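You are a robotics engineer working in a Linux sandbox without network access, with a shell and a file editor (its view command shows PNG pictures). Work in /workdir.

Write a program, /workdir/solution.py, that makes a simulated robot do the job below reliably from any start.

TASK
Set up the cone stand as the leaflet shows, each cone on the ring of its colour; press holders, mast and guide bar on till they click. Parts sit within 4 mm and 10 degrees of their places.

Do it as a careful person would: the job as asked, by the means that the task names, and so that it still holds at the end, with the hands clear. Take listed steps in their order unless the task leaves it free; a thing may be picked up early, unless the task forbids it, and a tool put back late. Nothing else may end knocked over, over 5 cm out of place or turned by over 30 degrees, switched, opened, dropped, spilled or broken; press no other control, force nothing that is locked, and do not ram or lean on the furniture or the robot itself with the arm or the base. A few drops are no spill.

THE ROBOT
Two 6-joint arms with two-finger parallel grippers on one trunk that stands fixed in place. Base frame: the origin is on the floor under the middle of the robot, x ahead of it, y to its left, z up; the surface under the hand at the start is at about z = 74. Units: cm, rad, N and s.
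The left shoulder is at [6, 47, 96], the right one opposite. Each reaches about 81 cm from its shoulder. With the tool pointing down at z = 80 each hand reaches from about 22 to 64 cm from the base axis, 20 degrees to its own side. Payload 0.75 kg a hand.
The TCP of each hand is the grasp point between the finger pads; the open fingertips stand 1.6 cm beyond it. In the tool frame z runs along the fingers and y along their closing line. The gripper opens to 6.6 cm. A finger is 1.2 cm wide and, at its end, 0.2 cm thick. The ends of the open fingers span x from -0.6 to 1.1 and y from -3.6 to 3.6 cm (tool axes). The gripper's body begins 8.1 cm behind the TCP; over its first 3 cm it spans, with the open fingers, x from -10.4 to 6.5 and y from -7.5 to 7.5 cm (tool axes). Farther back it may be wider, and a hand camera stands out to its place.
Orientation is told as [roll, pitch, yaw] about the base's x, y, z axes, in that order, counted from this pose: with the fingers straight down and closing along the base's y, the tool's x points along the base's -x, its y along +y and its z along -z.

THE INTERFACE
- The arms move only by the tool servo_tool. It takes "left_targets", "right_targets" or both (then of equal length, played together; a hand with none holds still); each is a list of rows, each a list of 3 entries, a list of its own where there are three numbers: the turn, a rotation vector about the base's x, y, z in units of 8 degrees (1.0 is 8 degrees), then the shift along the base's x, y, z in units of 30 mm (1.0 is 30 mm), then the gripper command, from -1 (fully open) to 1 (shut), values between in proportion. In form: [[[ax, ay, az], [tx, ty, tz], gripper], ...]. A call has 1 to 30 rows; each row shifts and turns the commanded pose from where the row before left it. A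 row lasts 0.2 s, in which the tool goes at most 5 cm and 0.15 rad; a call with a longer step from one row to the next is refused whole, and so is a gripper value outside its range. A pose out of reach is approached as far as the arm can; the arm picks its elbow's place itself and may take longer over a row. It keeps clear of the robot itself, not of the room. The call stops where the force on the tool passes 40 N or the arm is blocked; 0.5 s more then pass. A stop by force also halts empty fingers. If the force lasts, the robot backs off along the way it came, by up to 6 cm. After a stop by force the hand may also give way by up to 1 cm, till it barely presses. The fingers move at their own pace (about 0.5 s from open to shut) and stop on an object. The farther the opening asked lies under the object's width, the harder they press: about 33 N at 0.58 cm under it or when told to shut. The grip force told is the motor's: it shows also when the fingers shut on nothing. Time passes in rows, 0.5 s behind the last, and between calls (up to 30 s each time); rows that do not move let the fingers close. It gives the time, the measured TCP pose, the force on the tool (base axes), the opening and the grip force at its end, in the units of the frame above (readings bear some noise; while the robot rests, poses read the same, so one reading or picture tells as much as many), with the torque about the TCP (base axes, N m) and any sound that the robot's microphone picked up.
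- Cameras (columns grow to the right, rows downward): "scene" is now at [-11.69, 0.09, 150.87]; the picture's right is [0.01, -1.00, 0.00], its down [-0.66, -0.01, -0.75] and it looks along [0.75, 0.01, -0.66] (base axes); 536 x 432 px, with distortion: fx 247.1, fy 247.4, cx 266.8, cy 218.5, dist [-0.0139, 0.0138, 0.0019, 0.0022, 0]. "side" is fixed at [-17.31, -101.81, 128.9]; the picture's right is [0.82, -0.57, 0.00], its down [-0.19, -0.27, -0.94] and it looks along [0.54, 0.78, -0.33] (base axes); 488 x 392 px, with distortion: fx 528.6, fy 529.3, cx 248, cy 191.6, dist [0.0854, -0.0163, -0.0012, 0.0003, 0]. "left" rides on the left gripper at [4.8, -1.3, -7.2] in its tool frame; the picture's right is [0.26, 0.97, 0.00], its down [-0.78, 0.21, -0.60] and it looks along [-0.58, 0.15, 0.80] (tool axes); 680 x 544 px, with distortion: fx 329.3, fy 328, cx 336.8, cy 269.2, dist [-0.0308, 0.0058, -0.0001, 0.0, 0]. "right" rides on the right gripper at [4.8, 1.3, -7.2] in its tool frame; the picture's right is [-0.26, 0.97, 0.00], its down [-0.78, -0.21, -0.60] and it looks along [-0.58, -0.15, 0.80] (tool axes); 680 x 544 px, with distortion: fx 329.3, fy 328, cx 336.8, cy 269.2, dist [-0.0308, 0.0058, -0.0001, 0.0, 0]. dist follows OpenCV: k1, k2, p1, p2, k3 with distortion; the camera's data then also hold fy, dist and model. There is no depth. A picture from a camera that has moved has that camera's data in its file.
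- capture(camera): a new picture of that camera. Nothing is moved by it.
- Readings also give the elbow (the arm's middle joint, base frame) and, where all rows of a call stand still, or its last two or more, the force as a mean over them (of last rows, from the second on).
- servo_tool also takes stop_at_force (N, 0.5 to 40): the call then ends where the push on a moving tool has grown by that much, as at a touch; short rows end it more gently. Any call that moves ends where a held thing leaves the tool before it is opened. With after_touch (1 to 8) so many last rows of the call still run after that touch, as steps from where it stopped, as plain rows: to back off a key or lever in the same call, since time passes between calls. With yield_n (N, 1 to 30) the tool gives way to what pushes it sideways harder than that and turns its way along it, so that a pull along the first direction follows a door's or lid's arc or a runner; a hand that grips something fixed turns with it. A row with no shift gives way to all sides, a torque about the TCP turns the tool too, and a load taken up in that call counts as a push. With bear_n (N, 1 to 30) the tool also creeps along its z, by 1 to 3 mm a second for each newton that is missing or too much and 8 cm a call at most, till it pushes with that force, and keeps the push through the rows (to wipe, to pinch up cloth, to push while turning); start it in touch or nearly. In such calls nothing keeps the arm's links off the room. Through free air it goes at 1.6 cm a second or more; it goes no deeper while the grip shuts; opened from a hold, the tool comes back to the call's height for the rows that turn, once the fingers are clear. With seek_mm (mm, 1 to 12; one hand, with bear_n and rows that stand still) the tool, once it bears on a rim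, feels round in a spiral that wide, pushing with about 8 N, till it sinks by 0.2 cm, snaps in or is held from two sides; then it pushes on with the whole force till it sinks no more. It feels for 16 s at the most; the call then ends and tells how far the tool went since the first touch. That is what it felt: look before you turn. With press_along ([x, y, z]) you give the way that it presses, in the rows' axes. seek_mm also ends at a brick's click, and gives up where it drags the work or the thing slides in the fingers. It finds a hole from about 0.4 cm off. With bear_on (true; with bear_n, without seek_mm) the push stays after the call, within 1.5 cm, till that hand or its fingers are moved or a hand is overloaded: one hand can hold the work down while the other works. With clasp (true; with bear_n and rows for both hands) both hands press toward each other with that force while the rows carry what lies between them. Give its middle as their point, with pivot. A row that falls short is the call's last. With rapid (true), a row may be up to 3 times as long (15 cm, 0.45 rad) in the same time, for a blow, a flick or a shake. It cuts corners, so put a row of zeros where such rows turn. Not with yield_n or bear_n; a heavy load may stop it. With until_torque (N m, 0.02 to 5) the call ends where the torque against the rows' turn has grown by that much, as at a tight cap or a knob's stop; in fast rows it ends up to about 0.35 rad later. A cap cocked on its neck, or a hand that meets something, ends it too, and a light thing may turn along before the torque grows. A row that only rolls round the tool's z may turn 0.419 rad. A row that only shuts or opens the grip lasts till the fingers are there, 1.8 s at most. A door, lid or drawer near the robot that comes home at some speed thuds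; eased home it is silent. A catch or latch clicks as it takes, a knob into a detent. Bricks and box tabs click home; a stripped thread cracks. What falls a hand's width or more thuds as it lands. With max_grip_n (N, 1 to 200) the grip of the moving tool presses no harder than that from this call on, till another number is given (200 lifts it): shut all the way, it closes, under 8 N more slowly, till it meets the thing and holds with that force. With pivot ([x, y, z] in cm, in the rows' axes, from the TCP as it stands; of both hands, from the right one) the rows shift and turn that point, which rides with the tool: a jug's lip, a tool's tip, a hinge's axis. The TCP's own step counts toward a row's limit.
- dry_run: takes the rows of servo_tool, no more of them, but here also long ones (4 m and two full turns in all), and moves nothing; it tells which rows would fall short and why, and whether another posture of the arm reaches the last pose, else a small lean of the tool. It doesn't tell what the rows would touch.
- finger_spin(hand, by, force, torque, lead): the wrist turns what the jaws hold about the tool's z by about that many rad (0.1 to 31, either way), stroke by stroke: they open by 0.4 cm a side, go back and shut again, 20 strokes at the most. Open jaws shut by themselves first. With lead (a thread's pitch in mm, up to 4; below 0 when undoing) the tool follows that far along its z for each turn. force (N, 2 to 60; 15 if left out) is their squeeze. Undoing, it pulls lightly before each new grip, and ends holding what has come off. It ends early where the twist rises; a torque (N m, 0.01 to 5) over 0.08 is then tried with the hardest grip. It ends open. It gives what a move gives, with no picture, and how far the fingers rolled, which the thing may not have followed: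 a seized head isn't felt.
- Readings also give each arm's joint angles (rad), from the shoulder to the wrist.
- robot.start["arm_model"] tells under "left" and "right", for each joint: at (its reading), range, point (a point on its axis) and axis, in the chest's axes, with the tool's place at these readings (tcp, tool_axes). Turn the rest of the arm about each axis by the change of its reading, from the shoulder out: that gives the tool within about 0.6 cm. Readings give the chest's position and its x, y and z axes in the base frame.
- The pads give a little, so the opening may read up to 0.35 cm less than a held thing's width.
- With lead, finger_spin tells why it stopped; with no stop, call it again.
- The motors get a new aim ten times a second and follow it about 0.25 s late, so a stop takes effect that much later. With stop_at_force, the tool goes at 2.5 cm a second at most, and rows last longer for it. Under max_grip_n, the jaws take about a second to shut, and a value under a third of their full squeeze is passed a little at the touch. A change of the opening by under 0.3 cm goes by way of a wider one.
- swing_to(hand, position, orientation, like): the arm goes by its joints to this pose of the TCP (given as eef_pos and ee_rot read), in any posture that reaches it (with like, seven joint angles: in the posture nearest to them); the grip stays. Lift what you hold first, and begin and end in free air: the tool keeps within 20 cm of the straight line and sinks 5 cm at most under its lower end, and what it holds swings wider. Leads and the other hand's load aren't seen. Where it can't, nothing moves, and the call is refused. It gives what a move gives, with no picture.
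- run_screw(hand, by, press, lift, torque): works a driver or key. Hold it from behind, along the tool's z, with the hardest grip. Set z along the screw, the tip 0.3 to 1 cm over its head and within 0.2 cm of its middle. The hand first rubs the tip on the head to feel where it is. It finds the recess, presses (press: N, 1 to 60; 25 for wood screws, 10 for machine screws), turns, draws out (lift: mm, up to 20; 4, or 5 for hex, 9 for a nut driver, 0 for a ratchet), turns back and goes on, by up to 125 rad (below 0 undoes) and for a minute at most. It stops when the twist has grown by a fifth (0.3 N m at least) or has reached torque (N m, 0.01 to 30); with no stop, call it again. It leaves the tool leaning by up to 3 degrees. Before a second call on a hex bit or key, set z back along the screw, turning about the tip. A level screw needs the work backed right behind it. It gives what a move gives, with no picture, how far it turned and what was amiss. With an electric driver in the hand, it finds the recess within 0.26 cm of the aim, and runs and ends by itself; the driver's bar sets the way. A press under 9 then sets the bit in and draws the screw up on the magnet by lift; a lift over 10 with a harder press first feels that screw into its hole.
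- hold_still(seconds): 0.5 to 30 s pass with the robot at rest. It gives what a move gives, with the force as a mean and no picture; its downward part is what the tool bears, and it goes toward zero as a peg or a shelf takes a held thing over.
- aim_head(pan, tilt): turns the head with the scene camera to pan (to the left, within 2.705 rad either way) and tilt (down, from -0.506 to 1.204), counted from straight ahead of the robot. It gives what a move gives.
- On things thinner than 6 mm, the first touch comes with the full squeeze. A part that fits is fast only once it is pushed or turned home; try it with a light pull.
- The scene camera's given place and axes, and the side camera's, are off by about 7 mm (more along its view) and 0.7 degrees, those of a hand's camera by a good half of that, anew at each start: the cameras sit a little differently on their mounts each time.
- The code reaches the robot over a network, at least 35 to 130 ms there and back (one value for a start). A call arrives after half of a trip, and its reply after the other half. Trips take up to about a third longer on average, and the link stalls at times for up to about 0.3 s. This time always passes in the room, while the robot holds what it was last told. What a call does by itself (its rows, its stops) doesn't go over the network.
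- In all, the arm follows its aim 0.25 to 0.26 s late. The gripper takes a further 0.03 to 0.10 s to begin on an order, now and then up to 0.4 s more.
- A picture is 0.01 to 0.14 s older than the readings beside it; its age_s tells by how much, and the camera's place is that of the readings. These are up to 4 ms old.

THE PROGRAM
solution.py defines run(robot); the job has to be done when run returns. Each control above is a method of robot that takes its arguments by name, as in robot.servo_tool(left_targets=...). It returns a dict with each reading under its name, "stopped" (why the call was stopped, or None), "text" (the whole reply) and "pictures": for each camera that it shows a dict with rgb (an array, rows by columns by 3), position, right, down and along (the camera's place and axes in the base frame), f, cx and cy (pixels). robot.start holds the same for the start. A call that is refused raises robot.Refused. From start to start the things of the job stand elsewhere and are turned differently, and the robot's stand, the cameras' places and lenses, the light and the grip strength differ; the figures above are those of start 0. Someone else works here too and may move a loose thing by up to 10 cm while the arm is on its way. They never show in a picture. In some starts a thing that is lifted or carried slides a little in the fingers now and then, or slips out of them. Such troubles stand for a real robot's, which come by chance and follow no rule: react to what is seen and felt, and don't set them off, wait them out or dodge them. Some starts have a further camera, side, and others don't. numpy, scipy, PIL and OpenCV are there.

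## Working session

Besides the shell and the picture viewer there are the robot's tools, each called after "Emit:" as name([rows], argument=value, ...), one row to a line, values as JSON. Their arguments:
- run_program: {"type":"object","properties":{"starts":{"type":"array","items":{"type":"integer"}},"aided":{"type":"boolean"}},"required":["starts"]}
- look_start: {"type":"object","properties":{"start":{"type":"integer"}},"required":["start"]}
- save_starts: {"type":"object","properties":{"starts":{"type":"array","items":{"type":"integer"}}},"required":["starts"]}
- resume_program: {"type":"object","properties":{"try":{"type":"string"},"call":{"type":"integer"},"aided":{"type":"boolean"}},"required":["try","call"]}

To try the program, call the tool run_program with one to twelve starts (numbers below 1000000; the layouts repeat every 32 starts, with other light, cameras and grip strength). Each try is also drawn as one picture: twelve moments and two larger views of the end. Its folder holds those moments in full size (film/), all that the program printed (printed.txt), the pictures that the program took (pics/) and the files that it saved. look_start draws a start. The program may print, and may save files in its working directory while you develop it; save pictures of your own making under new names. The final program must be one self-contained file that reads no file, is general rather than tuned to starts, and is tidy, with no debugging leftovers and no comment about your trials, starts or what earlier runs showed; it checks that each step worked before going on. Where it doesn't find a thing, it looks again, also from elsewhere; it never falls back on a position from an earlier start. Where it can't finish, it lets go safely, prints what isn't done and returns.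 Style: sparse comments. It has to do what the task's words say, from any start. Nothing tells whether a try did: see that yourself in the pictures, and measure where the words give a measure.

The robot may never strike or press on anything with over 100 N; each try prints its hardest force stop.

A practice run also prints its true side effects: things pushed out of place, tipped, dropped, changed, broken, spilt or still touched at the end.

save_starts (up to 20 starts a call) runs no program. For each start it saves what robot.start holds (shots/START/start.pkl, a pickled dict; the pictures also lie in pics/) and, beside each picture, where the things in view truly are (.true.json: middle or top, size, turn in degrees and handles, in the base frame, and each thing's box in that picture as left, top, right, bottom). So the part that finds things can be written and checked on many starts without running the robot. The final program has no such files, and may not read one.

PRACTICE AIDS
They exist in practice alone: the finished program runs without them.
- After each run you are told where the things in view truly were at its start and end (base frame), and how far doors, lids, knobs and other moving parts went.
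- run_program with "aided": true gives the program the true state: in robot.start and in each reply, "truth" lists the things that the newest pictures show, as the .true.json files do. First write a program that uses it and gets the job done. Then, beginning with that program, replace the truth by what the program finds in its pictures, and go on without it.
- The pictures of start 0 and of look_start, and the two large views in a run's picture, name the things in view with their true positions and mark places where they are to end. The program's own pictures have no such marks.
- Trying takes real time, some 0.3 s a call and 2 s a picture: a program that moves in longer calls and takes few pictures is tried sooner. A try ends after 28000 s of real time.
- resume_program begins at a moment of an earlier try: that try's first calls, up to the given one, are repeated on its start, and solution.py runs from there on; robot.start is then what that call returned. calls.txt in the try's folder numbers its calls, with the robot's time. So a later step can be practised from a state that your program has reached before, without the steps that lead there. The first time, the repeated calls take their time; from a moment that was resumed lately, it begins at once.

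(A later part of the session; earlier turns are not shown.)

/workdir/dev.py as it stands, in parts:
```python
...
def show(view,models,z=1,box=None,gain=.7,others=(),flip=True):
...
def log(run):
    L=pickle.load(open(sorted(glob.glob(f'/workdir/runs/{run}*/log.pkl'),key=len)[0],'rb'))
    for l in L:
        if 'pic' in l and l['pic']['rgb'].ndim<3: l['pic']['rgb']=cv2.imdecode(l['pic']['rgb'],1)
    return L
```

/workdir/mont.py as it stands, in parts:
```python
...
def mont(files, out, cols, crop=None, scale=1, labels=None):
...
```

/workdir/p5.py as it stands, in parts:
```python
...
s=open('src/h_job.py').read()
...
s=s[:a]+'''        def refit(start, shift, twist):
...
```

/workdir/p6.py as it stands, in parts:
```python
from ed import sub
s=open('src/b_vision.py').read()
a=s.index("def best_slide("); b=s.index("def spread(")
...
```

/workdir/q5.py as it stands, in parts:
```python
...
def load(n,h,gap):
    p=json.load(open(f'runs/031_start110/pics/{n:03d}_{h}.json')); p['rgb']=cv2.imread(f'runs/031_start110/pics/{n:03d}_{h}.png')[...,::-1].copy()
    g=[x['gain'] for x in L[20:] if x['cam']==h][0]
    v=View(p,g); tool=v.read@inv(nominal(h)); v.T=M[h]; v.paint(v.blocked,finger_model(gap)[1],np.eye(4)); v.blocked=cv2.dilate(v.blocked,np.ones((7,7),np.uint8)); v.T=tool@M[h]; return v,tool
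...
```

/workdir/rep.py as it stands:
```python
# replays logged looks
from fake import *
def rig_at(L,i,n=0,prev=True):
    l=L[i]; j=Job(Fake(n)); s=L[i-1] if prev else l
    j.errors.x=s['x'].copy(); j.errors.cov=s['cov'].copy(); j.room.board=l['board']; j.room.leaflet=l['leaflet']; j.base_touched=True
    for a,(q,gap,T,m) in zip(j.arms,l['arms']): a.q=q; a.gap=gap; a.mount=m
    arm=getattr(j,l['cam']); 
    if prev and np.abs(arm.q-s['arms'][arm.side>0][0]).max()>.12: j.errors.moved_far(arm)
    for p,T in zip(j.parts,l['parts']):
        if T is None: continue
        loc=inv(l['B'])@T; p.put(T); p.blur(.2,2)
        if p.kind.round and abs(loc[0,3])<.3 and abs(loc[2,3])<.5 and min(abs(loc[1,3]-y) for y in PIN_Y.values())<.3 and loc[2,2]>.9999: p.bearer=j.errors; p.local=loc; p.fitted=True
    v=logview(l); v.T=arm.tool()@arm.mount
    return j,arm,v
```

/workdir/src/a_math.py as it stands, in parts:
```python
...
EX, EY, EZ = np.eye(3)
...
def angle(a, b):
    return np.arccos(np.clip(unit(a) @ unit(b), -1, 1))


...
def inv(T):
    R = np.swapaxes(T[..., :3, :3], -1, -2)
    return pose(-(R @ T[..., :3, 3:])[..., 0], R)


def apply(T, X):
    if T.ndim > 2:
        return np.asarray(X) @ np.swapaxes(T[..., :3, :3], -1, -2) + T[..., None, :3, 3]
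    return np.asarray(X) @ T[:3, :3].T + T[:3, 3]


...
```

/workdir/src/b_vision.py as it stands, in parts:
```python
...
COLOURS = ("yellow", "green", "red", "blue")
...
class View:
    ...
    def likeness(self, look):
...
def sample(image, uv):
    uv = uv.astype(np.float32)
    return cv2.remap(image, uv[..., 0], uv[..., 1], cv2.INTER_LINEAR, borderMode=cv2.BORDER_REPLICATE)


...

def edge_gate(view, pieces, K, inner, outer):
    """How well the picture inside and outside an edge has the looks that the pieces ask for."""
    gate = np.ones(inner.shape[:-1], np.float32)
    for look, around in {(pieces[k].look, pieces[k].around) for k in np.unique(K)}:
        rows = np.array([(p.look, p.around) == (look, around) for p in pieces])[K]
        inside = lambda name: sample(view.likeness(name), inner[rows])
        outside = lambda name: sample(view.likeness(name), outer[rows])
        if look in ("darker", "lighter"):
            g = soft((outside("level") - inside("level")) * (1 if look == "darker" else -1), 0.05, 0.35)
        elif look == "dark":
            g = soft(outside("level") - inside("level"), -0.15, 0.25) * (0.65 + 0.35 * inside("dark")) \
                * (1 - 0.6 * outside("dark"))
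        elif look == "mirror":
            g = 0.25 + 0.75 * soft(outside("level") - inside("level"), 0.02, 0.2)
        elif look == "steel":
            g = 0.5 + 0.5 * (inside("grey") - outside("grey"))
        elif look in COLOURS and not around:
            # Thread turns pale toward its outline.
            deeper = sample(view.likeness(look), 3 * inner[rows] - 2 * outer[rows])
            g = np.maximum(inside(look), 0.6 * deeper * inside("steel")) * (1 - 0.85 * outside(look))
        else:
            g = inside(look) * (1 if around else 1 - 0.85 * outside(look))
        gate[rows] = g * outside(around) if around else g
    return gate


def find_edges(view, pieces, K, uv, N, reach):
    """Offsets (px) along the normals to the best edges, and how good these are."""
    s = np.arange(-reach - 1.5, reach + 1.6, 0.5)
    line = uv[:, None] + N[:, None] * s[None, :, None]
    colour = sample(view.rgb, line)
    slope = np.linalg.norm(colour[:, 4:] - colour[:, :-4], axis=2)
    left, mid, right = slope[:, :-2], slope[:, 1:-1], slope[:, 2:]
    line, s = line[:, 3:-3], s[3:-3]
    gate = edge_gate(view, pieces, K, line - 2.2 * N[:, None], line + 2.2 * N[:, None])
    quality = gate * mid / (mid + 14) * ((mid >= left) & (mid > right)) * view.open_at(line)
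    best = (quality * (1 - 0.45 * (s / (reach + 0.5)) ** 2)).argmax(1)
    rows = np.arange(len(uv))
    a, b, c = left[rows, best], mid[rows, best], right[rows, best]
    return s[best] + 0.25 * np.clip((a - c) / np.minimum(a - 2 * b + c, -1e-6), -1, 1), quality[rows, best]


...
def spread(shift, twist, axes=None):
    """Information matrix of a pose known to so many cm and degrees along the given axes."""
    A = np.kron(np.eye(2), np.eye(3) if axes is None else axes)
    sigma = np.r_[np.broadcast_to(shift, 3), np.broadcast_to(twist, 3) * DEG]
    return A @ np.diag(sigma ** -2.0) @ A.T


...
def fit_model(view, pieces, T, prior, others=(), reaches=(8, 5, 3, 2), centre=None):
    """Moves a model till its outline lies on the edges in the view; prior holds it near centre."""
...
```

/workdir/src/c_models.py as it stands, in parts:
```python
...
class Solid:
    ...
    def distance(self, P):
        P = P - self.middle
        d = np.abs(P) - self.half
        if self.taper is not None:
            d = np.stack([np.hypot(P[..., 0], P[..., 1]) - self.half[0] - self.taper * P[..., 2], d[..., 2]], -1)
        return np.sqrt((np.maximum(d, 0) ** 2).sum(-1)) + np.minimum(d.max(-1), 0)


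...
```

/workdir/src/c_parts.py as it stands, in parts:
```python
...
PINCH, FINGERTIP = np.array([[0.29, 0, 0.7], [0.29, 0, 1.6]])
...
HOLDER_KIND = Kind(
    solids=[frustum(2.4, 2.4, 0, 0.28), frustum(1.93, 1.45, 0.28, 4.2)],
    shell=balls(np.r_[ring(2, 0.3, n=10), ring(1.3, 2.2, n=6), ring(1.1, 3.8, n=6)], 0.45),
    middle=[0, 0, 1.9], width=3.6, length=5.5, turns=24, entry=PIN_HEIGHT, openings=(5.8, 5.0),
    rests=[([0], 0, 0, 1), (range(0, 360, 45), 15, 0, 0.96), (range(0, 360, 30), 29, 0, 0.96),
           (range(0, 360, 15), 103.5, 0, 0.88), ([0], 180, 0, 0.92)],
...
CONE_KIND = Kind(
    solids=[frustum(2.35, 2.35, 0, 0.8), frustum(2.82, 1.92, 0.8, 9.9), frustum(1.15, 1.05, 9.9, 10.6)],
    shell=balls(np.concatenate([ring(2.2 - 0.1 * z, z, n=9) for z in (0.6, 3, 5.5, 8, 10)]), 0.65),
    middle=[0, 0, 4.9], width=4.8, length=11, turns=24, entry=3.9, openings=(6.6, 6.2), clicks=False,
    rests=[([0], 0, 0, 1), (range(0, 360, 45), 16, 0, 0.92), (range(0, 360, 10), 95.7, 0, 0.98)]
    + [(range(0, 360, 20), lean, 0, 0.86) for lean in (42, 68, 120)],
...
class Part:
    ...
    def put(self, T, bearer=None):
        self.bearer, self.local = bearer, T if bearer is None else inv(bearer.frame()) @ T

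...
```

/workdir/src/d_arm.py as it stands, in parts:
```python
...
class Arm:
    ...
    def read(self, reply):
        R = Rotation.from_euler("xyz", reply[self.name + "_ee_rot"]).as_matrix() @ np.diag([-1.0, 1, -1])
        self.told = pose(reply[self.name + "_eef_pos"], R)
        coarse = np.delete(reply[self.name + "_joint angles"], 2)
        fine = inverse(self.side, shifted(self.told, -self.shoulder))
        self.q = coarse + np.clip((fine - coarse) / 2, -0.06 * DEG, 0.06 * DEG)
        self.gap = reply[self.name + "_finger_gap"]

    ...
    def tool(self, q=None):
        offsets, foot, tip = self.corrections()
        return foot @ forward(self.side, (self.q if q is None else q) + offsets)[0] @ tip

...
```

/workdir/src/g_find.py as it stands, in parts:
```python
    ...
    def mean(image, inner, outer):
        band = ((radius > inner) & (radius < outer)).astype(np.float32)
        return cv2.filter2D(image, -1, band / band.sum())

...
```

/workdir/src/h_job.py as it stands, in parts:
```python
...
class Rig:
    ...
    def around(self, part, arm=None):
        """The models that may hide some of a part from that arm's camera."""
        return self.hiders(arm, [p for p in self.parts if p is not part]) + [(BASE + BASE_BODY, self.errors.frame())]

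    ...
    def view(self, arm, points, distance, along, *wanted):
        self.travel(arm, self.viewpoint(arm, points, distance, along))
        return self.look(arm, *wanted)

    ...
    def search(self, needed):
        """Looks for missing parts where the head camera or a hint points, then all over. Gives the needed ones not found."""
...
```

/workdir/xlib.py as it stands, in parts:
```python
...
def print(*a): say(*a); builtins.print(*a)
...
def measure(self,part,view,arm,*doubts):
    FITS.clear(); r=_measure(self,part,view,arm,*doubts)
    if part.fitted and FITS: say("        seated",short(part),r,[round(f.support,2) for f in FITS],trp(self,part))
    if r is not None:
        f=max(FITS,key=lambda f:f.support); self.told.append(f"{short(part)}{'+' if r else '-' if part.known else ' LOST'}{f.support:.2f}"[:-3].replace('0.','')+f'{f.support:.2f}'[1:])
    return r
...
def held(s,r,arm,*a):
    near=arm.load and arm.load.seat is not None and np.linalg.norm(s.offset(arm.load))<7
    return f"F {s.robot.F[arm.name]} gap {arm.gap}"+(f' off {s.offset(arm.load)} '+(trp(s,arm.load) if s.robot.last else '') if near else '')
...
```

```bash
cd /workdir && cat xlib.py drop.py; cat fake.py | head -120; ls runs | tail -40 | tr '\n' ' '
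```

```text
import pickle, time, traceback, builtins
np.set_printoptions(precision=2,suppress=True,linewidth=170)
LOG=[]; T0=time.time(); SPENT={}; TXT=[]
def say(*a): TXT.append(' '.join(map(str,a)))
def print(*a): say(*a); builtins.print(*a)
class Spy:
    def __init__(s,r): s._r=r; s.start=r.start; s.Refused=r.Refused; s.last=r.start.get('truth') or []; s.cap=None; s.n=0; s.clock=0; s.fmax=0; s.F={}; s.resets={'left':0,'right':0}; s.cmd={h:pose(r.start[h+'_eef_pos'],Rotation.from_euler('xyz',r.start[h+'_ee_rot']).as_matrix()@np.diag([-1.,1,-1])) for h in s.resets}
    def __getattr__(s,n):
        f=getattr(s._r,n)
        def g(**k):
            t=time.time(); rep=f(**k); s.last=rep.get('truth') or s.last; s.n+=1; SPENT[n]=SPENT.get(n,0)+time.time()-t; s.clock=rep.get('clock',s.clock)
            if n=='capture': s.cap=rep
            for h in s.cmd:
                for rv,tv,_ in k.get(h+'_targets',()): s.cmd[h]=nudge(s.cmd[h],np.r_[np.array(tv)*3,np.array(rv)*8*DEG])
                if h+'_targets' in k and (rep.get('stopped') or any('out of reach' in key for key in rep)): s.resets[h]+=1
            for h in ('left','right'):
                if h+'_contact_force' in rep: s.F[h]=rep[h+'_contact_force']; s.fmax=max(s.fmax,np.linalg.norm(rep[h+'_contact_force']))
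            if rep.get('heard') or rep.get('stopped'): say('    >> heard',rep.get('heard'),'stopped',rep.get('stopped'))
            if any('out of reach' in key for key in rep): say('    >> out of reach')
            return rep
        return g
def tr(rig,name,near=None):
    c=[t for t in rig.robot.last if name in t['name']]
    if not c: return None
    t=c[0] if near is None else min(c,key=lambda t:np.linalg.norm(np.array(t['centre'])-near))
    return t['centre'],t['tilt'],t['yaw']
def trp(rig,part):
    if not part.known: return 'unknown'
    n,m={HOLDER_KIND:('holder',2.1),CONE_KIND:('overlock',5.3),MAST_KIND:('mast',12.6),BAR_KIND:('bar',.85)}[part.kind]
    c=apply(part.T,[0,0,m]); t=tr(rig,n,c); b=tr(rig,'stand base'); tilt=round(np.degrees(angle(part.T[:3,2],EZ)))
    if not t: return f'est {c} tilt {tilt}'
    s=f'true {t[0]} tilt {t[1]}/{tilt} err {c-t[0]}'
    return s+(f' base {b[0][:2]} {b[2]} err {rig.errors.x[:2]-b[0][:2]}' if b else '')
def short(p): return p.name.split()[1][:3]
def snap(self,arm,v,cam):
    LOG.append(dict(cam=cam,pic=dict(self.robot.cap['pictures'][cam]),T=v.T,gain=v.gain,tool=arm and arm.tool(),gap=arm and arm.gap,truth=self.robot.last,B=self.errors.frame(),
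        parts=[p.T if p.known else None for p in self.parts],arms=[(a.q,a.gap,a.tool(),a.mount) for a in self.arms],x=self.errors.x.copy(),cov=self.errors.cov.copy(),board=self.room.board,leaflet=self.room.leaflet,call=self.robot.n))
_look=Rig.look; _measure=Rig.measure; _search_model=search_model; FITS=[]
def search_model(*a):
    f=_search_model(*a); FITS.append(f); return f
def measure(self,part,view,arm,*doubts):
    FITS.clear(); r=_measure(self,part,view,arm,*doubts)
    if part.fitted and FITS: say("        seated",short(part),r,[round(f.support,2) for f in FITS],trp(self,part))
    if r is not None:
        f=max(FITS,key=lambda f:f.support); self.told.append(f"{short(part)}{'+' if r else '-' if part.known else ' LOST'}{f.support:.2f}"[:-3].replace('0.','')+f'{f.support:.2f}'[1:])
    return r
def look(self,arm,*wanted):
    W=arm.tool(); t0=time.process_time(); self.told=[]; before=[(p.T if p.known else None,p.cov) for p in self.parts]; v=_look(self,arm,*wanted); m=between(W,arm.tool())
    say('  look',len(LOG),arm.name,'base',v.base,np.linalg.norm(m[:3]).round(2),np.degrees(np.linalg.norm(m[3:])).round(1),' '.join(self.told),f'{time.process_time()-t0:.1f}s')
    for p in self.parts:
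        if p in wanted or p.bearer in self.arms: say('       ',short(p),trp(self,p))
    snap(self,arm,v,arm.name); LOG[-1]['before']=before
    return v
Rig.look=look; Rig.measure=measure
_overview=Rig.overview
def overview(self,*a):
    v=_overview(self,*a); say('  look',len(LOG),'scene'); snap(self,None,v,'scene'); return v
Rig.overview=overview
_identify=Rig.identify
def identify(self,view,arm):
    old=[p for p in self.parts if p.known]; _identify(self,view,arm)
    for p in self.parts:
        if p.known and p not in old: say('      new',short(p),trp(self,p).split(' base')[0])
Rig.identify=identify
def trace(cls,name,after=None):
    f=getattr(cls,name)
    def g(self,*a,**k):
        d=' '.join(x.name for x in a if hasattr(x,'name'))
        if not after: say(f'[{self.robot.n} t{self.robot.clock:.0f} r{time.time()-T0:.0f}] {name} {d}')
        try: r=f(self,*a,**k)
        except Trouble: raise
        except Exception:
            if name=='step': say(traceback.format_exc(limit=-3))
            raise
        if after:
            s=after(self,r,*a)
            if s: say(f'    {name} {d}:',s)
        return r
    setattr(cls,name,g)
def held(s,r,arm,*a):
    near=arm.load and arm.load.seat is not None and np.linalg.norm(s.offset(arm.load))<7
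    return f"F {s.robot.F[arm.name]} gap {arm.gap}"+(f' off {s.offset(arm.load)} '+(trp(s,arm.load) if s.robot.last else '') if near else '')
for n in ('shove','take','hand_over','insert','set_down','search','find_base','inspect','review','finish'): trace(Job,n)
for n in ('slide','lower','press'): trace(Job,n,held)
trace(Job,'step',lambda s,r:'')
trace(Job,'choose_grip',lambda s,r,p:r and f'{r[0]:.2f} {r[1].name} pinch {apply(r[2],PINCH)} z {r[2][:3,2]} toolz {(p.T@r[2])[:3,2]}')
STATES=[]; _step=Job.step; AK=('aim','play','sag','drive_cov','opening','gain','mount'); PK=('local','cov','seat','fitted','mishaps'); JK=('head_error','head_gain','base_touched','base_lost')
def step(j):
    ix=lambda p:None if p is None else j.parts.index(p); B=[None,j.left,j.right,j.errors]
    STATES.append(copy.deepcopy(dict(call=j.robot.n,x=j.errors.x,cov=j.errors.cov,arms=[({k:getattr(a,k) for k in AK},ix(a.load)) for a in j.arms],parts=[({k:getattr(p,k) for k in PK},B.index(p.bearer)) for p in j.parts],
        room=(j.room.board,j.room.leaflet,j.room.unsure),job={k:getattr(j,k) for k in JK},current=ix(j.current),offered=ix(j.offered))))
    return _step(j)
Job.step=step
def restore(j,s):
    px=lambda i:None if i is None else j.parts[i]; B=[None,j.left,j.right,j.errors]
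    j.errors.x,j.errors.cov=s['x'],s['cov']; j.room.board,j.room.leaflet,j.room.unsure=s['room']; vars(j).update(s['job']); j.current=px(s['current']); j.offered=px(s['offered'])
    for a,(d,l) in zip(j.arms,s['arms']): vars(a).update(d); a.load=px(l)
    for p,(d,b) in zip(j.parts,s['parts']): vars(p).update(d); p.bearer=B[b]
RESUME=None; MOVES=[]; _ld=Arm.learn_drive; _push=Arm.push
def learn_drive(a,miss,way):
    MOVES.append(dict(side=a.side,call=a.robot.n,q=a.q.copy(),miss=miss,way=way,sag=a.sag,play=a.play,aim=a.aim.copy(),load=a.load and a.load.name,cmd=a.robot.cmd[a.name].copy(),resets=a.robot.resets[a.name],J=a.jacobian(a.tool()[:3,3]))); _ld(a,miss,way)
def push(a,q,force,point):
    z=a.tool()[:3,3]; r=_push(a,q,force,point); say(f'    push {force}: F {a.robot.F[a.name]} moved {a.tool()[:3,3]-z}'); return r
Arm.learn_drive=learn_drive; Arm.push=push
_init=Job.__init__
def init(j,robot):
    _init(j,robot)
    if RESUME:
        restore(j,pickle.loads(RESUME)); j.calibrate=lambda arm:None; robot.n=pickle.loads(RESUME)['call']
Job.__init__=init
_run=run
def run(robot):
    spy=Spy(robot)
    try: _run(spy)
    finally:
        for l in LOG: l['pic']['rgb']=cv2.imencode('.png',np.asarray(l['pic']['rgb']))[1]
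        pickle.dump(LOG,open('log.pkl','wb')); pickle.dump(STATES,open('states.pkl','wb')); pickle.dump(MOVES,open('moves.pkl','wb')); print(f'sim {spy.clock:.0f} real {time.time()-T0:.0f} cpu {time.process_time():.0f} looks {len(LOG)} fmax {spy.fmax:.0f}'); open('trace.txt','w').write('\n'.join(TXT)+'\n')

# dev: lets go of some parts on the way, to practise finding and fetching them again
PATIENCE=7; _follow=Arm.follow; DROPS={}; RNG=[]
def follow(a,path,free=True):
    p=a.load
    if not RNG: RNG.append(np.random.default_rng(int(abs(a.robot.start['left_eef_pos'][0])*1e4)+int(abs(a.robot.start['right_eef_pos'][1])*1e2)))
    g=RNG[0]
    if p is not None and p not in DROPS: DROPS[p]=g.choice([0,1,2],p=[.4,.3,.3] if not p.kind.round else [.7,.1,.2])
    if p is None or not DROPS[p] or not free or a.other.load is p: return _follow(a,path,free)
    DROPS[p]-=1
    if DROPS[p]: return _follow(a,path,free)
    k=int(g.integers(max(len(path)//4,1),len(path)+1)); _follow(a,path[:k],free); say('    DROP',p.name,p.middle); a.grip(p.kind.wide); a.grip(0)
    return _follow(a,path[k:] if k<len(path) else path[-1:],free)
Arm.follow=follow
# kinematic stand-in: checks the planning and the job's logic on all layouts
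from dev import *
import types, traceback, warnings; warnings.simplefilter("ignore")
LEAF={0:(17,2,-1),4:(14.5,-1.1,-2),6:(18.1,.4,-9),11:(16,6.3,7),14:(17.4,-1.7,8),17:(13.4,-10.8,5),28:(14.1,-1.4,2),29:(13.1,-.2,0),8:(17.5,3,-10),24:(15,-4.5,6),31:(15.5,-10.6,-1),27:(15.5,.3,4),13:(17.5,-1.9,6),2:(16,0,0)}
def truth_poses(n,seed):
    T=things(n); rng=np.random.default_rng(n*10+seed)
    b=[t for t in T if t['name']=='stand base'][0]['centre']; B=pose([b[0],b[1],77.5]); board=pose([b[0]-5.5,b[1],75.3])
    out=[]
    for t in sorted([t for t in T if t['name']=='cone holder'],key=lambda t:-t['centre'][1]):
        c=np.array(t['centre']); l=c-board[:3,3]; e=np.abs(l[:2])-[15,31]
        d=np.array([np.sign(l[0]),0,0]) if e[0]>e[1] else np.array([0,np.sign(l[1]),0])
        R=turn(np.cross(EZ,d)*t['tilt']*DEG); out.append(pose(c-R@[0,0,2.1],R))
    C=sorted([t for t in T if t['name']=='overlock cone'],key=lambda t:-t['centre'][1]); assert len(C)==4 and len(out)==4,(n,len(C),len(out))
    if seed%2: C=[C[1],C[0],C[3],C[2]]
    for t in (C[2],C[0],C[3],C[1]):
        R=max((about(2,(t['yaw']+s)*DEG)@about(1,t['tilt']*DEG) for s in (-90,90)),key=lambda R:(R[:2,2]@((t['centre']-board[:3,3])[:2]/[15**2,31**2]))*(1 if seed<2 else rng.normal())); out.append(pose(np.array(t['centre'])-R@[0,0,5.3],R))
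    t=[t for t in T if t['name']=='stand mast'][0]; R=about(0,np.pi/2); out.append(pose(np.array(t['centre'])-R@[0,0,12.6],R))
    t=[t for t in T if t['name']=='guide bar'][0]; R=about(2,(t['yaw']+90)*DEG)@about(1,t['tilt']*DEG); out.append(pose(np.array(t['centre'])-R@[0,0,.85],R))
    lf=[t for t in T if 'cone' in t['name'] and t['size'][0]>35 and 'board' not in t['name']]
    x,y,a=LEAF.get(n,(15,0,0)); leaf=pose([b[0]+x,b[1]+y,74],about(2,a*DEG)@about(1,LEAFLET_LEAN))
    if lf:
        R=about(2,(lf[0]['yaw']+90)*DEG); leaf=pose(np.r_[lf[0]['centre'][:2],74]-9.65*R[:,0],R@about(1,LEAFLET_LEAN))
    return B,board,leaf,out
class Fake:
    Refused=Exception
    def __init__(s,n): s.start=start(n); s.state=dict(s.start); s.rows=0; s.worst=(9,''); s.tag=''
    def servo_tool(s,**k):
        job=s.job; name='left' if 'left_targets' in k else 'right'; arm=getattr(job,name); st=s.state; rows=k[name+'_targets']
        T=s.cmd[name]; qs=[]
        for r,t,g in rows:
            T=nudge(T,np.r_[np.array(t)*3,np.array(r)*8*DEG]); qs.append(inverse(arm.side,T))
        s.cmd[name]=T; s.rows+=len(rows)+3; q=qs[-1]; W=shifted(T,arm.shoulder); gap=3.3*(1-g)
        if gap<.1:
            for p in job.parts:
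                if p is arm.load or p.known and min(x.distance(apply(inv(p.T),apply(W,PINCH))) for x in p.kind.solids)<.8: gap={HOLDER_KIND:3.4,CONE_KIND:4.3,MAST_KIND:.9,BAR_KIND:1.2}[p.kind]
        st.update({name+'_eef_pos':W[:3,3],name+'_ee_rot':Rotation.from_matrix(W[:3,:3]@np.diag([-1.,1,-1])).as_euler('xyz'),name+'_joint angles':np.insert(q,2,0),name+'_finger_gap':gap,'stopped':None,'heard':None})
        load=arm.load; room=job.room; u=room.unsure; room.unsure=False
        P,rad=arm.balls(np.array(qs),gap); hb=hand_balls(arm.side,gap); rad[:len(hb)]=hb[:,3]
        near=[p for p in job.parts if p.known and (p is load or p.bearer is arm.other or gap>.1 and arm.opening==0 and p is job.current)]
        c=(distances(room.bodies(near),P,rad+3)-rad).min(); o=room.standing(arm.other); c2=apart(P,rad,*o).min()+.5
        room.unsure=u
        if min(c,c2)<s.worst[0]: s.worst=(round(float(min(c,c2)),2),s.tag+(' arm' if c2<c else ''))
        return dict(st)
class FakeJob(Job):
    def __init__(s,n,seed):
        r=Fake(n); super().__init__(r); r.job=s; s.truth=truth_poses(n,seed); r.cmd={}; s.notes=[]
        for a in s.arms:
            v=View(r.start['pictures'][a.name]); a.mount=inv(a.told)@v.read; a.q=PARKED.copy(); a.aim=a.q.copy(); r.cmd[a.name]=forward(a.side,a.q)[0]; a.play=0*a.play; a.sag=0*a.sag; SAG_BY_LEVER[:]=0; a.learn_drive=lambda *x:0
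            W=shifted(r.cmd[a.name],a.shoulder)
            r.state.update({a.name+'_eef_pos':W[:3,3],a.name+'_ee_rot':Rotation.from_matrix(W[:3,:3]@np.diag([-1.,1,-1])).as_euler('xyz'),a.name+'_joint angles':np.insert(a.q,2,0)})
    def calibrate(s,a): pass
    def find_base(s):
        B,s.room.board,s.room.leaflet,_=s.truth; s.errors.place_base(B,0,0)
    def search(s,needed):
        for p,T in zip(s.parts,s.truth[3]):
            if not p.known: p.put(T); p.blur(.3,3)
        s.room.unsure=False
    def identify(s,*a): pass
    def review(s): return True
    def press(s,arm,part,eye):
        s.slide(arm,s.raised(part,0))
        if part.kind.clicks: arm.heard.append('snap')
        return s.clicked()
    def measure(s,*a): return True
    def look(s,arm,*w): return types.SimpleNamespace(base=True,found={p:True for p in s.parts})
    def choose_grip(s,part):
        r=super().choose_grip(part); nm=part.name.split()[1][:3]
        s.notes.append(f'{nm}:{r[1].name[0].upper()}{r[0]:.1f}' if r else nm+':NONE'); return r
    def enter(s,arm,part):
        if part.kind is BAR_KIND or part.kind is MAST_KIND:
            g=inv(part.local); s.notes.append(f"[{apply(g,PINCH)[1+(part.kind is MAST_KIND)]:.0f}{'x' if abs(g[2,1])>.9 else ''},{np.degrees(angle(g[:3,2],-EZ)):.0f},e{arm.ease(arm.solve(s.raised(part,1))):.1f}]")
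        return super().enter(arm,part)
def tagged(name,note=None):
    f=getattr(Job,name)
    def g(s,*a,**k):
        old=s.robot.tag; s.robot.tag=name+' '+' '.join(x.name for x in a if hasattr(x,'name'))
        try:
            r=f(s,*a,**k)
            if note and r is not False: s.notes.append(note)
            return r
        except Trouble: raise
        except Exception: traceback.print_exc(limit=-3); sys.exit(1)
        finally: s.robot.tag=old
    setattr(FakeJob,name,g)
tagged('take');tagged('insert');tagged('hand_over','HAND');tagged('set_down','DOWN');tagged('watch');tagged('park');tagged('step')
if __name__=='__main__':
    ns=[int(a) for a in sys.argv[1].split(',')] if len(sys.argv)>1 and sys.argv[1]!='all' else range(32); seed=int(sys.argv[2]) if len(sys.argv)>2 else 0
    for n in ns:
        t0=time.process_time(); j=FakeJob(n,seed); import dev; dev.print=lambda *a,**k: j.notes.append('!'+str(a[-1]).replace(' ','_')); j.work(); j.finish()
        print(n,j.truth[0][:2,3],'OK  ' if all(p.fitted for p in j.parts) else 'FAIL',' '.join(j.notes),'|',j.robot.worst,f'sim {j.robot.rows*.2:.0f} cpu {time.process_time()-t0:.0f}',flush=True)
028_start64 028_start65 028_start67 028_start72 028_start78 028_start81 028_start82 028_start87 028_start88 028_start89 028_start92 028_start93 029_start0 029_start1 029_start15 029_start20 030_start10 030_start14 030_start17 030_start2 030_start28 030_start3 030_start6 030_start9 031_start100 031_start101 031_start102 031_start103 031_start105 031_start106 031_start107 031_start110 031_start112 031_start124 031_start129 031_start131 032_start102 032_start107 032_start110 032_start131 
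```

```bash
cd /workdir && cp -r src src_old11 && cat > hs.py <<'EOF'
# collects the looks in which a round part is held (own or other camera) -> held.pkl (index only)
from rep import *
import re
out=[]
for d in sorted(glob.glob('runs/02[3-9]*/log.pkl')+glob.glob('runs/03*/log.pkl')):
    run=d.split('/')[1]; L=pickle.load(open(d,'rb')); tx=open(d.replace('log.pkl','trace.txt')).read()
    for i,l in enumerate(L):
        if l['tool'] is None or 'before' not in l: continue
        for a,(q,gap,T,m) in enumerate(l['arms']):
            if not 2<gap<5.7 : continue
            for k in range(8):
                P=l['before'][k][0]
                if P is None: continue
                kind=HOLDER_KIND if k<4 else CONE_KIND
                if min(s.distance(apply(inv(P),apply(T,PINCH))) for s in kind.solids)<0 and abs(gap-5)>.12*(k<4) and (k>3 or gap<4.5):
                    m=re.search(r'  look %d .*'%i,tx)
                    out.append(dict(run=run,i=i,k=k,bearer=a,own=l['cam']==('left','right')[a],line=m and m[0],aided=bool(l['truth'])))
pickle.dump(out,open('held.pkl','wb'))
from collections import Counter
print(Counter((o['k']>3,o['own'],o['aided']) for o in out))
EOF
python3 hs.py 2>&1 | tail -5; cat lv.py mv.py
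```

```text
Counter({(False, True, True): 682, (True, True, True): 678, (True, False, True): 254, (False, False, True): 19})
from dev import *
L=log(sys.argv[1]); idx=[int(i) for i in sys.argv[2].split(',')]; z=float(sys.argv[3]) if len(sys.argv)>3 else .9
ims=[]
for i in idx:
    l=L[i]
    if 'before' in l: l['parts']=[T if T is not None else b[0] for T,b in zip(l['parts'],l['before'])]
    ims.append(logshow(l,z))
mont(ims,'v/a.png',min(len(ims),3 if z<1 else 2),labels=idx)
from dev import *
ims=[];lab=[]
for s in sys.argv[1].split(','):
    r,i=s.split(':'); l=log(r)[int(i)]
    if 'before' in l: l['parts']=[T if T is not None else b[0] for T,b in zip(l['parts'],l['before'])]
    ims.append(logshow(l,float(sys.argv[2]) if len(sys.argv)>2 else .9)); lab.append(s[-10:])
mont(ims,'v/a.png',3,labels=lab)
```

```bash
cd /workdir && cat > hs2.py <<'EOF'
from rep import *
import re
H=pickle.load(open('held.pkl','rb')); out=[]; L=None; cur=None; n=0
for h in H:
    nm='hol' if h['k']<4 else COLOURS[h['k']-4][:3]
    r=re.findall(nm+r'([+-])(\d\.\d\d)',h['line'] or ''); h['ok']=None if not r else any(a=='+' for a,_ in r); n+=1
    if not (h['ok'] is False or h['ok'] and n%(5 if h['k']>3 else 12)==0): continue
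    if cur!=h['run']: cur=h['run']; L=pickle.load(open(f'runs/{cur}/log.pkl','rb'))
    h['L']=[{k:v for k,v in L[h['i']-1].items() if k!='pic'},L[h['i']]]; out.append(h)
pickle.dump(out,open('heldset.pkl','wb'))
from collections import Counter
print(Counter((o['k']>3,o['own'],o['ok']) for o in out))
EOF
python3 hs2.py 2>&1 | tail -5; ls -la heldset.pkl
cat > hl.py <<'EOF'
from rep import *
def cases(): return pickle.load(open('/workdir/heldset.pkl','rb'))
def setup(h):
    L=[h['L'][0],dict(h['L'][1])]; l=L[1]; l['pic']=dict(l['pic']); l['pic']['rgb']=cv2.imdecode(l['pic']['rgb'],1)
    j,arm,v=rig_at(L,1,0,True); part=j.parts[h['k']]; bearer=j.arms[h['bearer']]; T,cov=l['before'][h['k']]
    part.fitted=False; part.put(T,bearer); part.cov=cov; bearer.load=part
    j.errors.x=l['x'].copy(); v.T=arm.tool()@arm.mount
    return j,arm,v,part,l
def doubts(h): return [(0.05, 0.7), (0.3, 4), (0.8, 12)] if h['own'] else [(0.3, 2), (0.9, 10)]
def error(l,part):
    name,mid=('holder',2.1) if part.kind is HOLDER_KIND else ('overlock',5.3); c=apply(part.T,[0,0,mid])
    ts=[t for t in l['truth'] if name in t['name']]; t=min(ts,key=lambda t:np.linalg.norm(c-t['centre']))
    return np.linalg.norm(c-t['centre']),abs(np.degrees(angle(part.T[:3,2],EZ))-t['tilt'])
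EOF
cat > h1.py <<'EOF'
from hl import *
ims=[];lab=[]
for h in cases():
    if h['ok'] is False:
        j,arm,v,part,l=setup(h); e0=error(l,part); r=j.measure(part,v,arm,doubts(h))
        print(h['run'],h['i'],h['k'],'own' if h['own'] else 'other',arm.name,r,np.round(e0,1),np.round(error(l,part),1),'gap',part.bearer.gap)
EOF
python3 h1.py 2>&1 | tail -70
```

```text
Counter({(True, True, True): 124, (False, True, True): 61, (True, False, True): 54, (True, True, False): 47, (False, True, False): 1, (False, False, True): 1})
-rw-r--r-- 1 agent agent 141918966 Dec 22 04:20 heldset.pkl
024_start1 36 7 own left True [0.3 0.9] [0.3 0.4] gap 4.13
024_start1 48 4 own left False [0.4 0.4] [0.4 0.4] gap 4.21
024_start17 32 7 own left True [0.5 0.6] [0.5 0.2] gap 4.17
024_start29 48 4 own left False [0.6 2.7] [0.6 2.7] gap 4.14
024_start29 49 4 own left False [0.6 2.5] [0.6 2.5] gap 4.14
024_start4 40 4 own left False [0.3 0.3] [0.3 0.3] gap 4.18
024_start4 49 7 own right True [0.2 0.9] [0.2 0.4] gap 4.16
024_start8 33 7 own left True [0.4 0.2] [0.4 0.1] gap 4.56
024_start8 51 4 own left False [0.3 0.3] [0.3 0.3] gap 4.22
025_start10 45 7 own left True [0.3 0.9] [0.9 3.3] gap 4.14
025_start13 32 7 own left True [0.3 0.1] [0.3 0.3] gap 4.2
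025_start13 33 7 own left True [0.3 0.2] [0.3 0.4] gap 4.2
025_start13 38 5 own left True [0.4 0.2] [0.4 0.3] gap 4.23
025_start13 39 5 own left True [0.5 0.1] [0.5 0.2] gap 4.22
025_start13 44 4 own left False [0.4 0.6] [0.4 0.6] gap 4.17
025_start13 45 4 own left False [0.3 0.4] [0.3 0.4] gap 4.17
025_start21 40 7 own left False [0.8 2.6] [0.8 2.6] gap 4.44
025_start24 35 7 own left True [0.6 0.1] [0.5 0.9] gap 4.09
025_start24 60 4 own left True [0.5 0.1] [0.5 0.1] gap 4.8
025_start3 51 5 own left True [0.7 0.5] [0.7 2.7] gap 4.2
025_start7 30 7 own left True [0.4 2.4] [0.4 1.5] gap 4.12
025_start7 49 4 own left False [0.2 0.8] [0.2 0.8] gap 4.15
027_start38 48 7 own left True [0.3 0.1] [0.3 0.3] gap 4.44
027_start44 45 7 own left False [0.7 7.3] [0.7 7.3] gap 4.49
027_start47 33 7 own left False [0.7 0.1] [0.7 0.1] gap 4.09
027_start47 34 7 own left True [0.7 0.9] [0.7 0.2] gap 4.09
027_start48 27 7 own left True [0.6 0.6] [0.5 0.8] gap 4.14
027_start50 29 7 own left True [1.1 0.1] [1.1 0.3] gap 4.17
027_start50 49 4 own left False [1.3 0.1] [1.3 0.1] gap 4.84
027_start54 48 7 own left True [0.7 0.4] [0.7 0.4] gap 4.21
027_start55 30 7 own left True [0.8 0.1] [0.7 0.2] gap 4.18
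027_start58 40 5 own left True [0.7 0.1] [0.6 0.4] gap 4.23
027_start59 33 7 own left True [0.3 0.3] [0.3 0.4] gap 4.17
027_start59 38 5 own left False [0.4 0.3] [0.4 0.3] gap 4.24
027_start62 33 7 own left True [0.5 0.8] [0.4 0.5] gap 4.2
028_start65 51 7 own left True [0.9 0. ] [0.7 0.5] gap 4.13
028_start72 49 4 own left False [0.6 2.6] [0.6 2.6] gap 4.18
028_start88 29 7 own left False [0.1 0. ] [0.1 0. ] gap 4.17
028_start88 53 4 own left False [0.1 0.4] [0.1 0.4] gap 4.8
028_start93 49 4 own left False [0.4 0.5] [0.4 0.5] gap 4.14
030_start14 27 1 own right False [0.6 2.7] [0.6 2.7] gap 3.52
030_start2 37 5 own left False [0.4 0.1] [0.4 0.1] gap 4.24
030_start2 51 7 own left False [0.6 2.3] [0.6 2.3] gap 4.67
030_start2 52 7 own left False [0.4 1.2] [0.4 1.2] gap 4.67
030_start2 63 4 own left False [0.4 0.7] [0.4 0.7] gap 4.17
030_start28 65 4 own left False [0.3 0.5] [0.3 0.5] gap 4.15
030_start6 40 5 own left False [0.5 0.5] [0.5 0.5] gap 4.18
032_start102 32 5 own left False [0.3 0.8] [0.3 0.8] gap 4.13
```

```bash
cd /workdir && cat > h2.py <<'EOF'
from hl import *
ims=[];lab=[]
want=[('024_start1',48),('024_start29',48),('025_start21',40),('027_start44',45),('027_start59',38),('028_start88',29),('028_start88',53),('030_start14',27),('030_start2',51),('032_start102',32),('030_start28',65),('024_start4',40)]
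for h in cases():
    if (h['run'],h['i']) in want and h['ok'] is False:
        j,arm,v,part,l=setup(h); r=j.measure(part,v,arm,doubts(h))
        ims.append(show(v,[(part.pieces,part.T)],.7,others=j.around(part,arm))); lab.append(h['run'][-8:]+':'+str(h['i']))
mont(ims,'v/a.png',4,labels=lab)
EOF
python3 h2.py 2>&1 | tail
```

```text
(no output)
```

View /workdir/v/a.png

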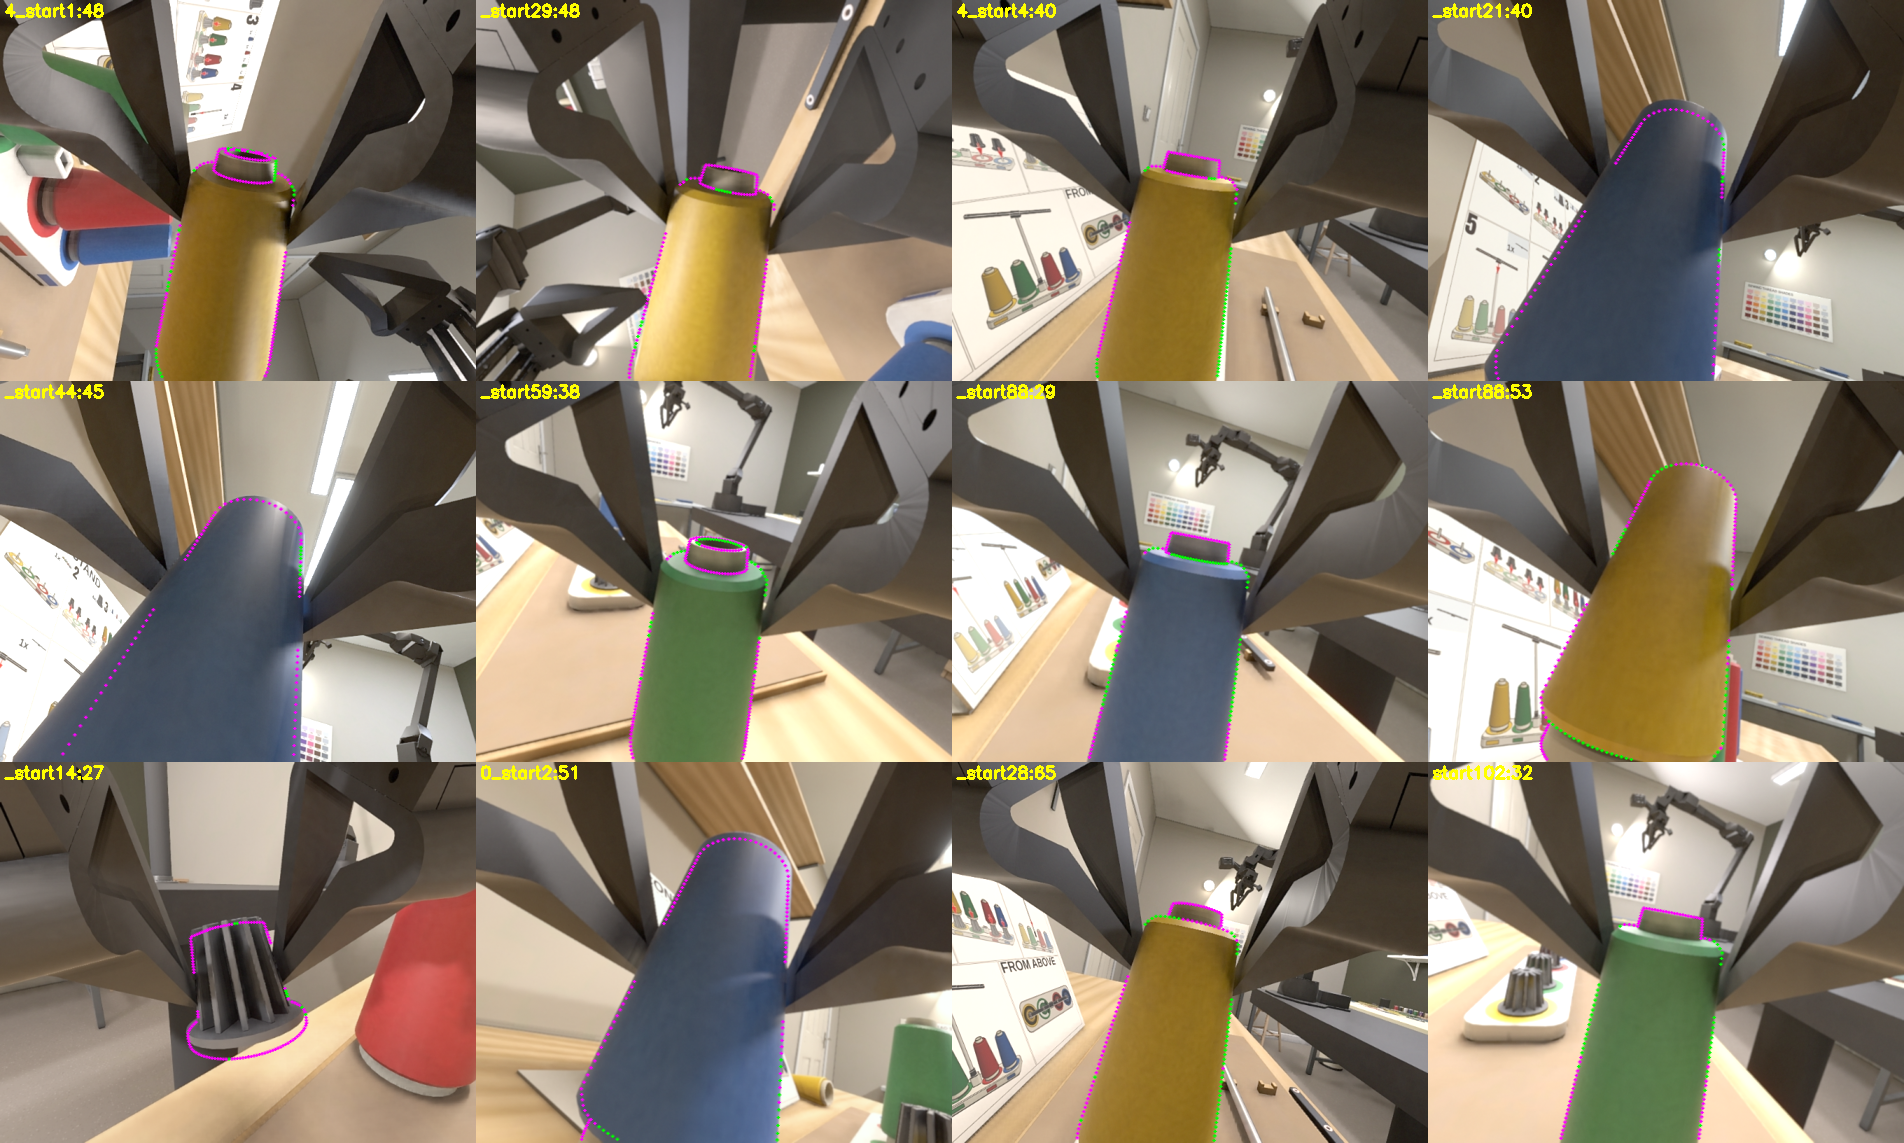

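```bash
cd /workdir && cat > h3.py <<'EOF'
from hl import *
import dev
src=open('src/b_vision.py').read(); a=src.index('def edge_gate'); b=src.index('def find_edges'); G=src[a:b]
old="g = np.maximum(inside(look), 0.6 * deeper * inside(\"steel\")) * (1 - 0.85 * outside(look))"
assert old in G
V={'old':old,
'flat.45':"g = np.maximum(inside(look), deeper * (0.4 + 0.2 * inside(\"steel\"))) * (1 - 0.85 * outside(look))",
'two':"deeper = np.maximum(deeper, 0.8 * sample(view.likeness(look), 5.5 * inner[rows] - 4.5 * outer[rows])); g = np.maximum(inside(look), deeper * (0.4 + 0.2 * inside(\"steel\"))) * (1 - 0.85 * outside(look))",
}
C=[h for h in cases() if h['k']>3]
S=[setup(h) for h in C[::1]] if 0 else None
res={k:[] for k in V}
for h in C:
    j,arm,v,part,l=setup(h); T0,c0=part.local.copy(),part.cov.copy()
    for k,line in V.items():
        exec(G.replace(old,line),dev.__dict__); part.local,part.cov=T0.copy(),c0.copy()
        r=j.measure(part,v,arm,doubts(h)); f=fit_model(v,part.pieces,part.T,spread(.001,.01),j.around(part,arm),(2,))
        res[k].append((h['own'],h['ok'],bool(r),f.support,*error(l,part)))
for k,R in res.items():
    R=np.array(R,float)
    for name,m in (('own ok',(R[:,0]==1)&(R[:,1]==1)),('own bad',(R[:,0]==1)&(R[:,1]==0)),('other',R[:,0]==0)):
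        r=R[m]; print(k,name,len(r),'found',int(r[:,2].sum()),'support',np.percentile(r[:,3],[5,25,50]),'err',r[:,4].mean().round(3),'tilt',r[:,5].mean().round(2),r[:,5].max().round(1))
EOF
time python3 h3.py 2>&1 | tail -20
```

```text
old own ok 124 found 124 support [0.58 0.69 0.75] err 0.507 tilt 0.36 1.4
old own bad 47 found 23 support [0.1  0.24 0.44] err 0.494 tilt 0.91 7.3
old other 54 found 54 support [0.67 0.76 0.79] err 0.601 tilt 0.35 1.5
flat.45 own ok 124 found 124 support [0.63 0.71 0.78] err 0.511 tilt 0.35 1.3
flat.45 own bad 47 found 41 support [0.1 0.5 0.6] err 0.488 tilt 0.79 7.3
flat.45 other 54 found 54 support [0.69 0.77 0.79] err 0.601 tilt 0.34 1.4
two own ok 124 found 124 support [0.65 0.72 0.79] err 0.509 tilt 0.36 1.3
two own bad 47 found 46 support [0.48 0.6  0.66] err 0.47 tilt 0.51 2.0
two other 54 found 54 support [0.69 0.77 0.8 ] err 0.601 tilt 0.34 1.4
real	4m47.144s
user	4m49.782s
sys	0m2.842s
```

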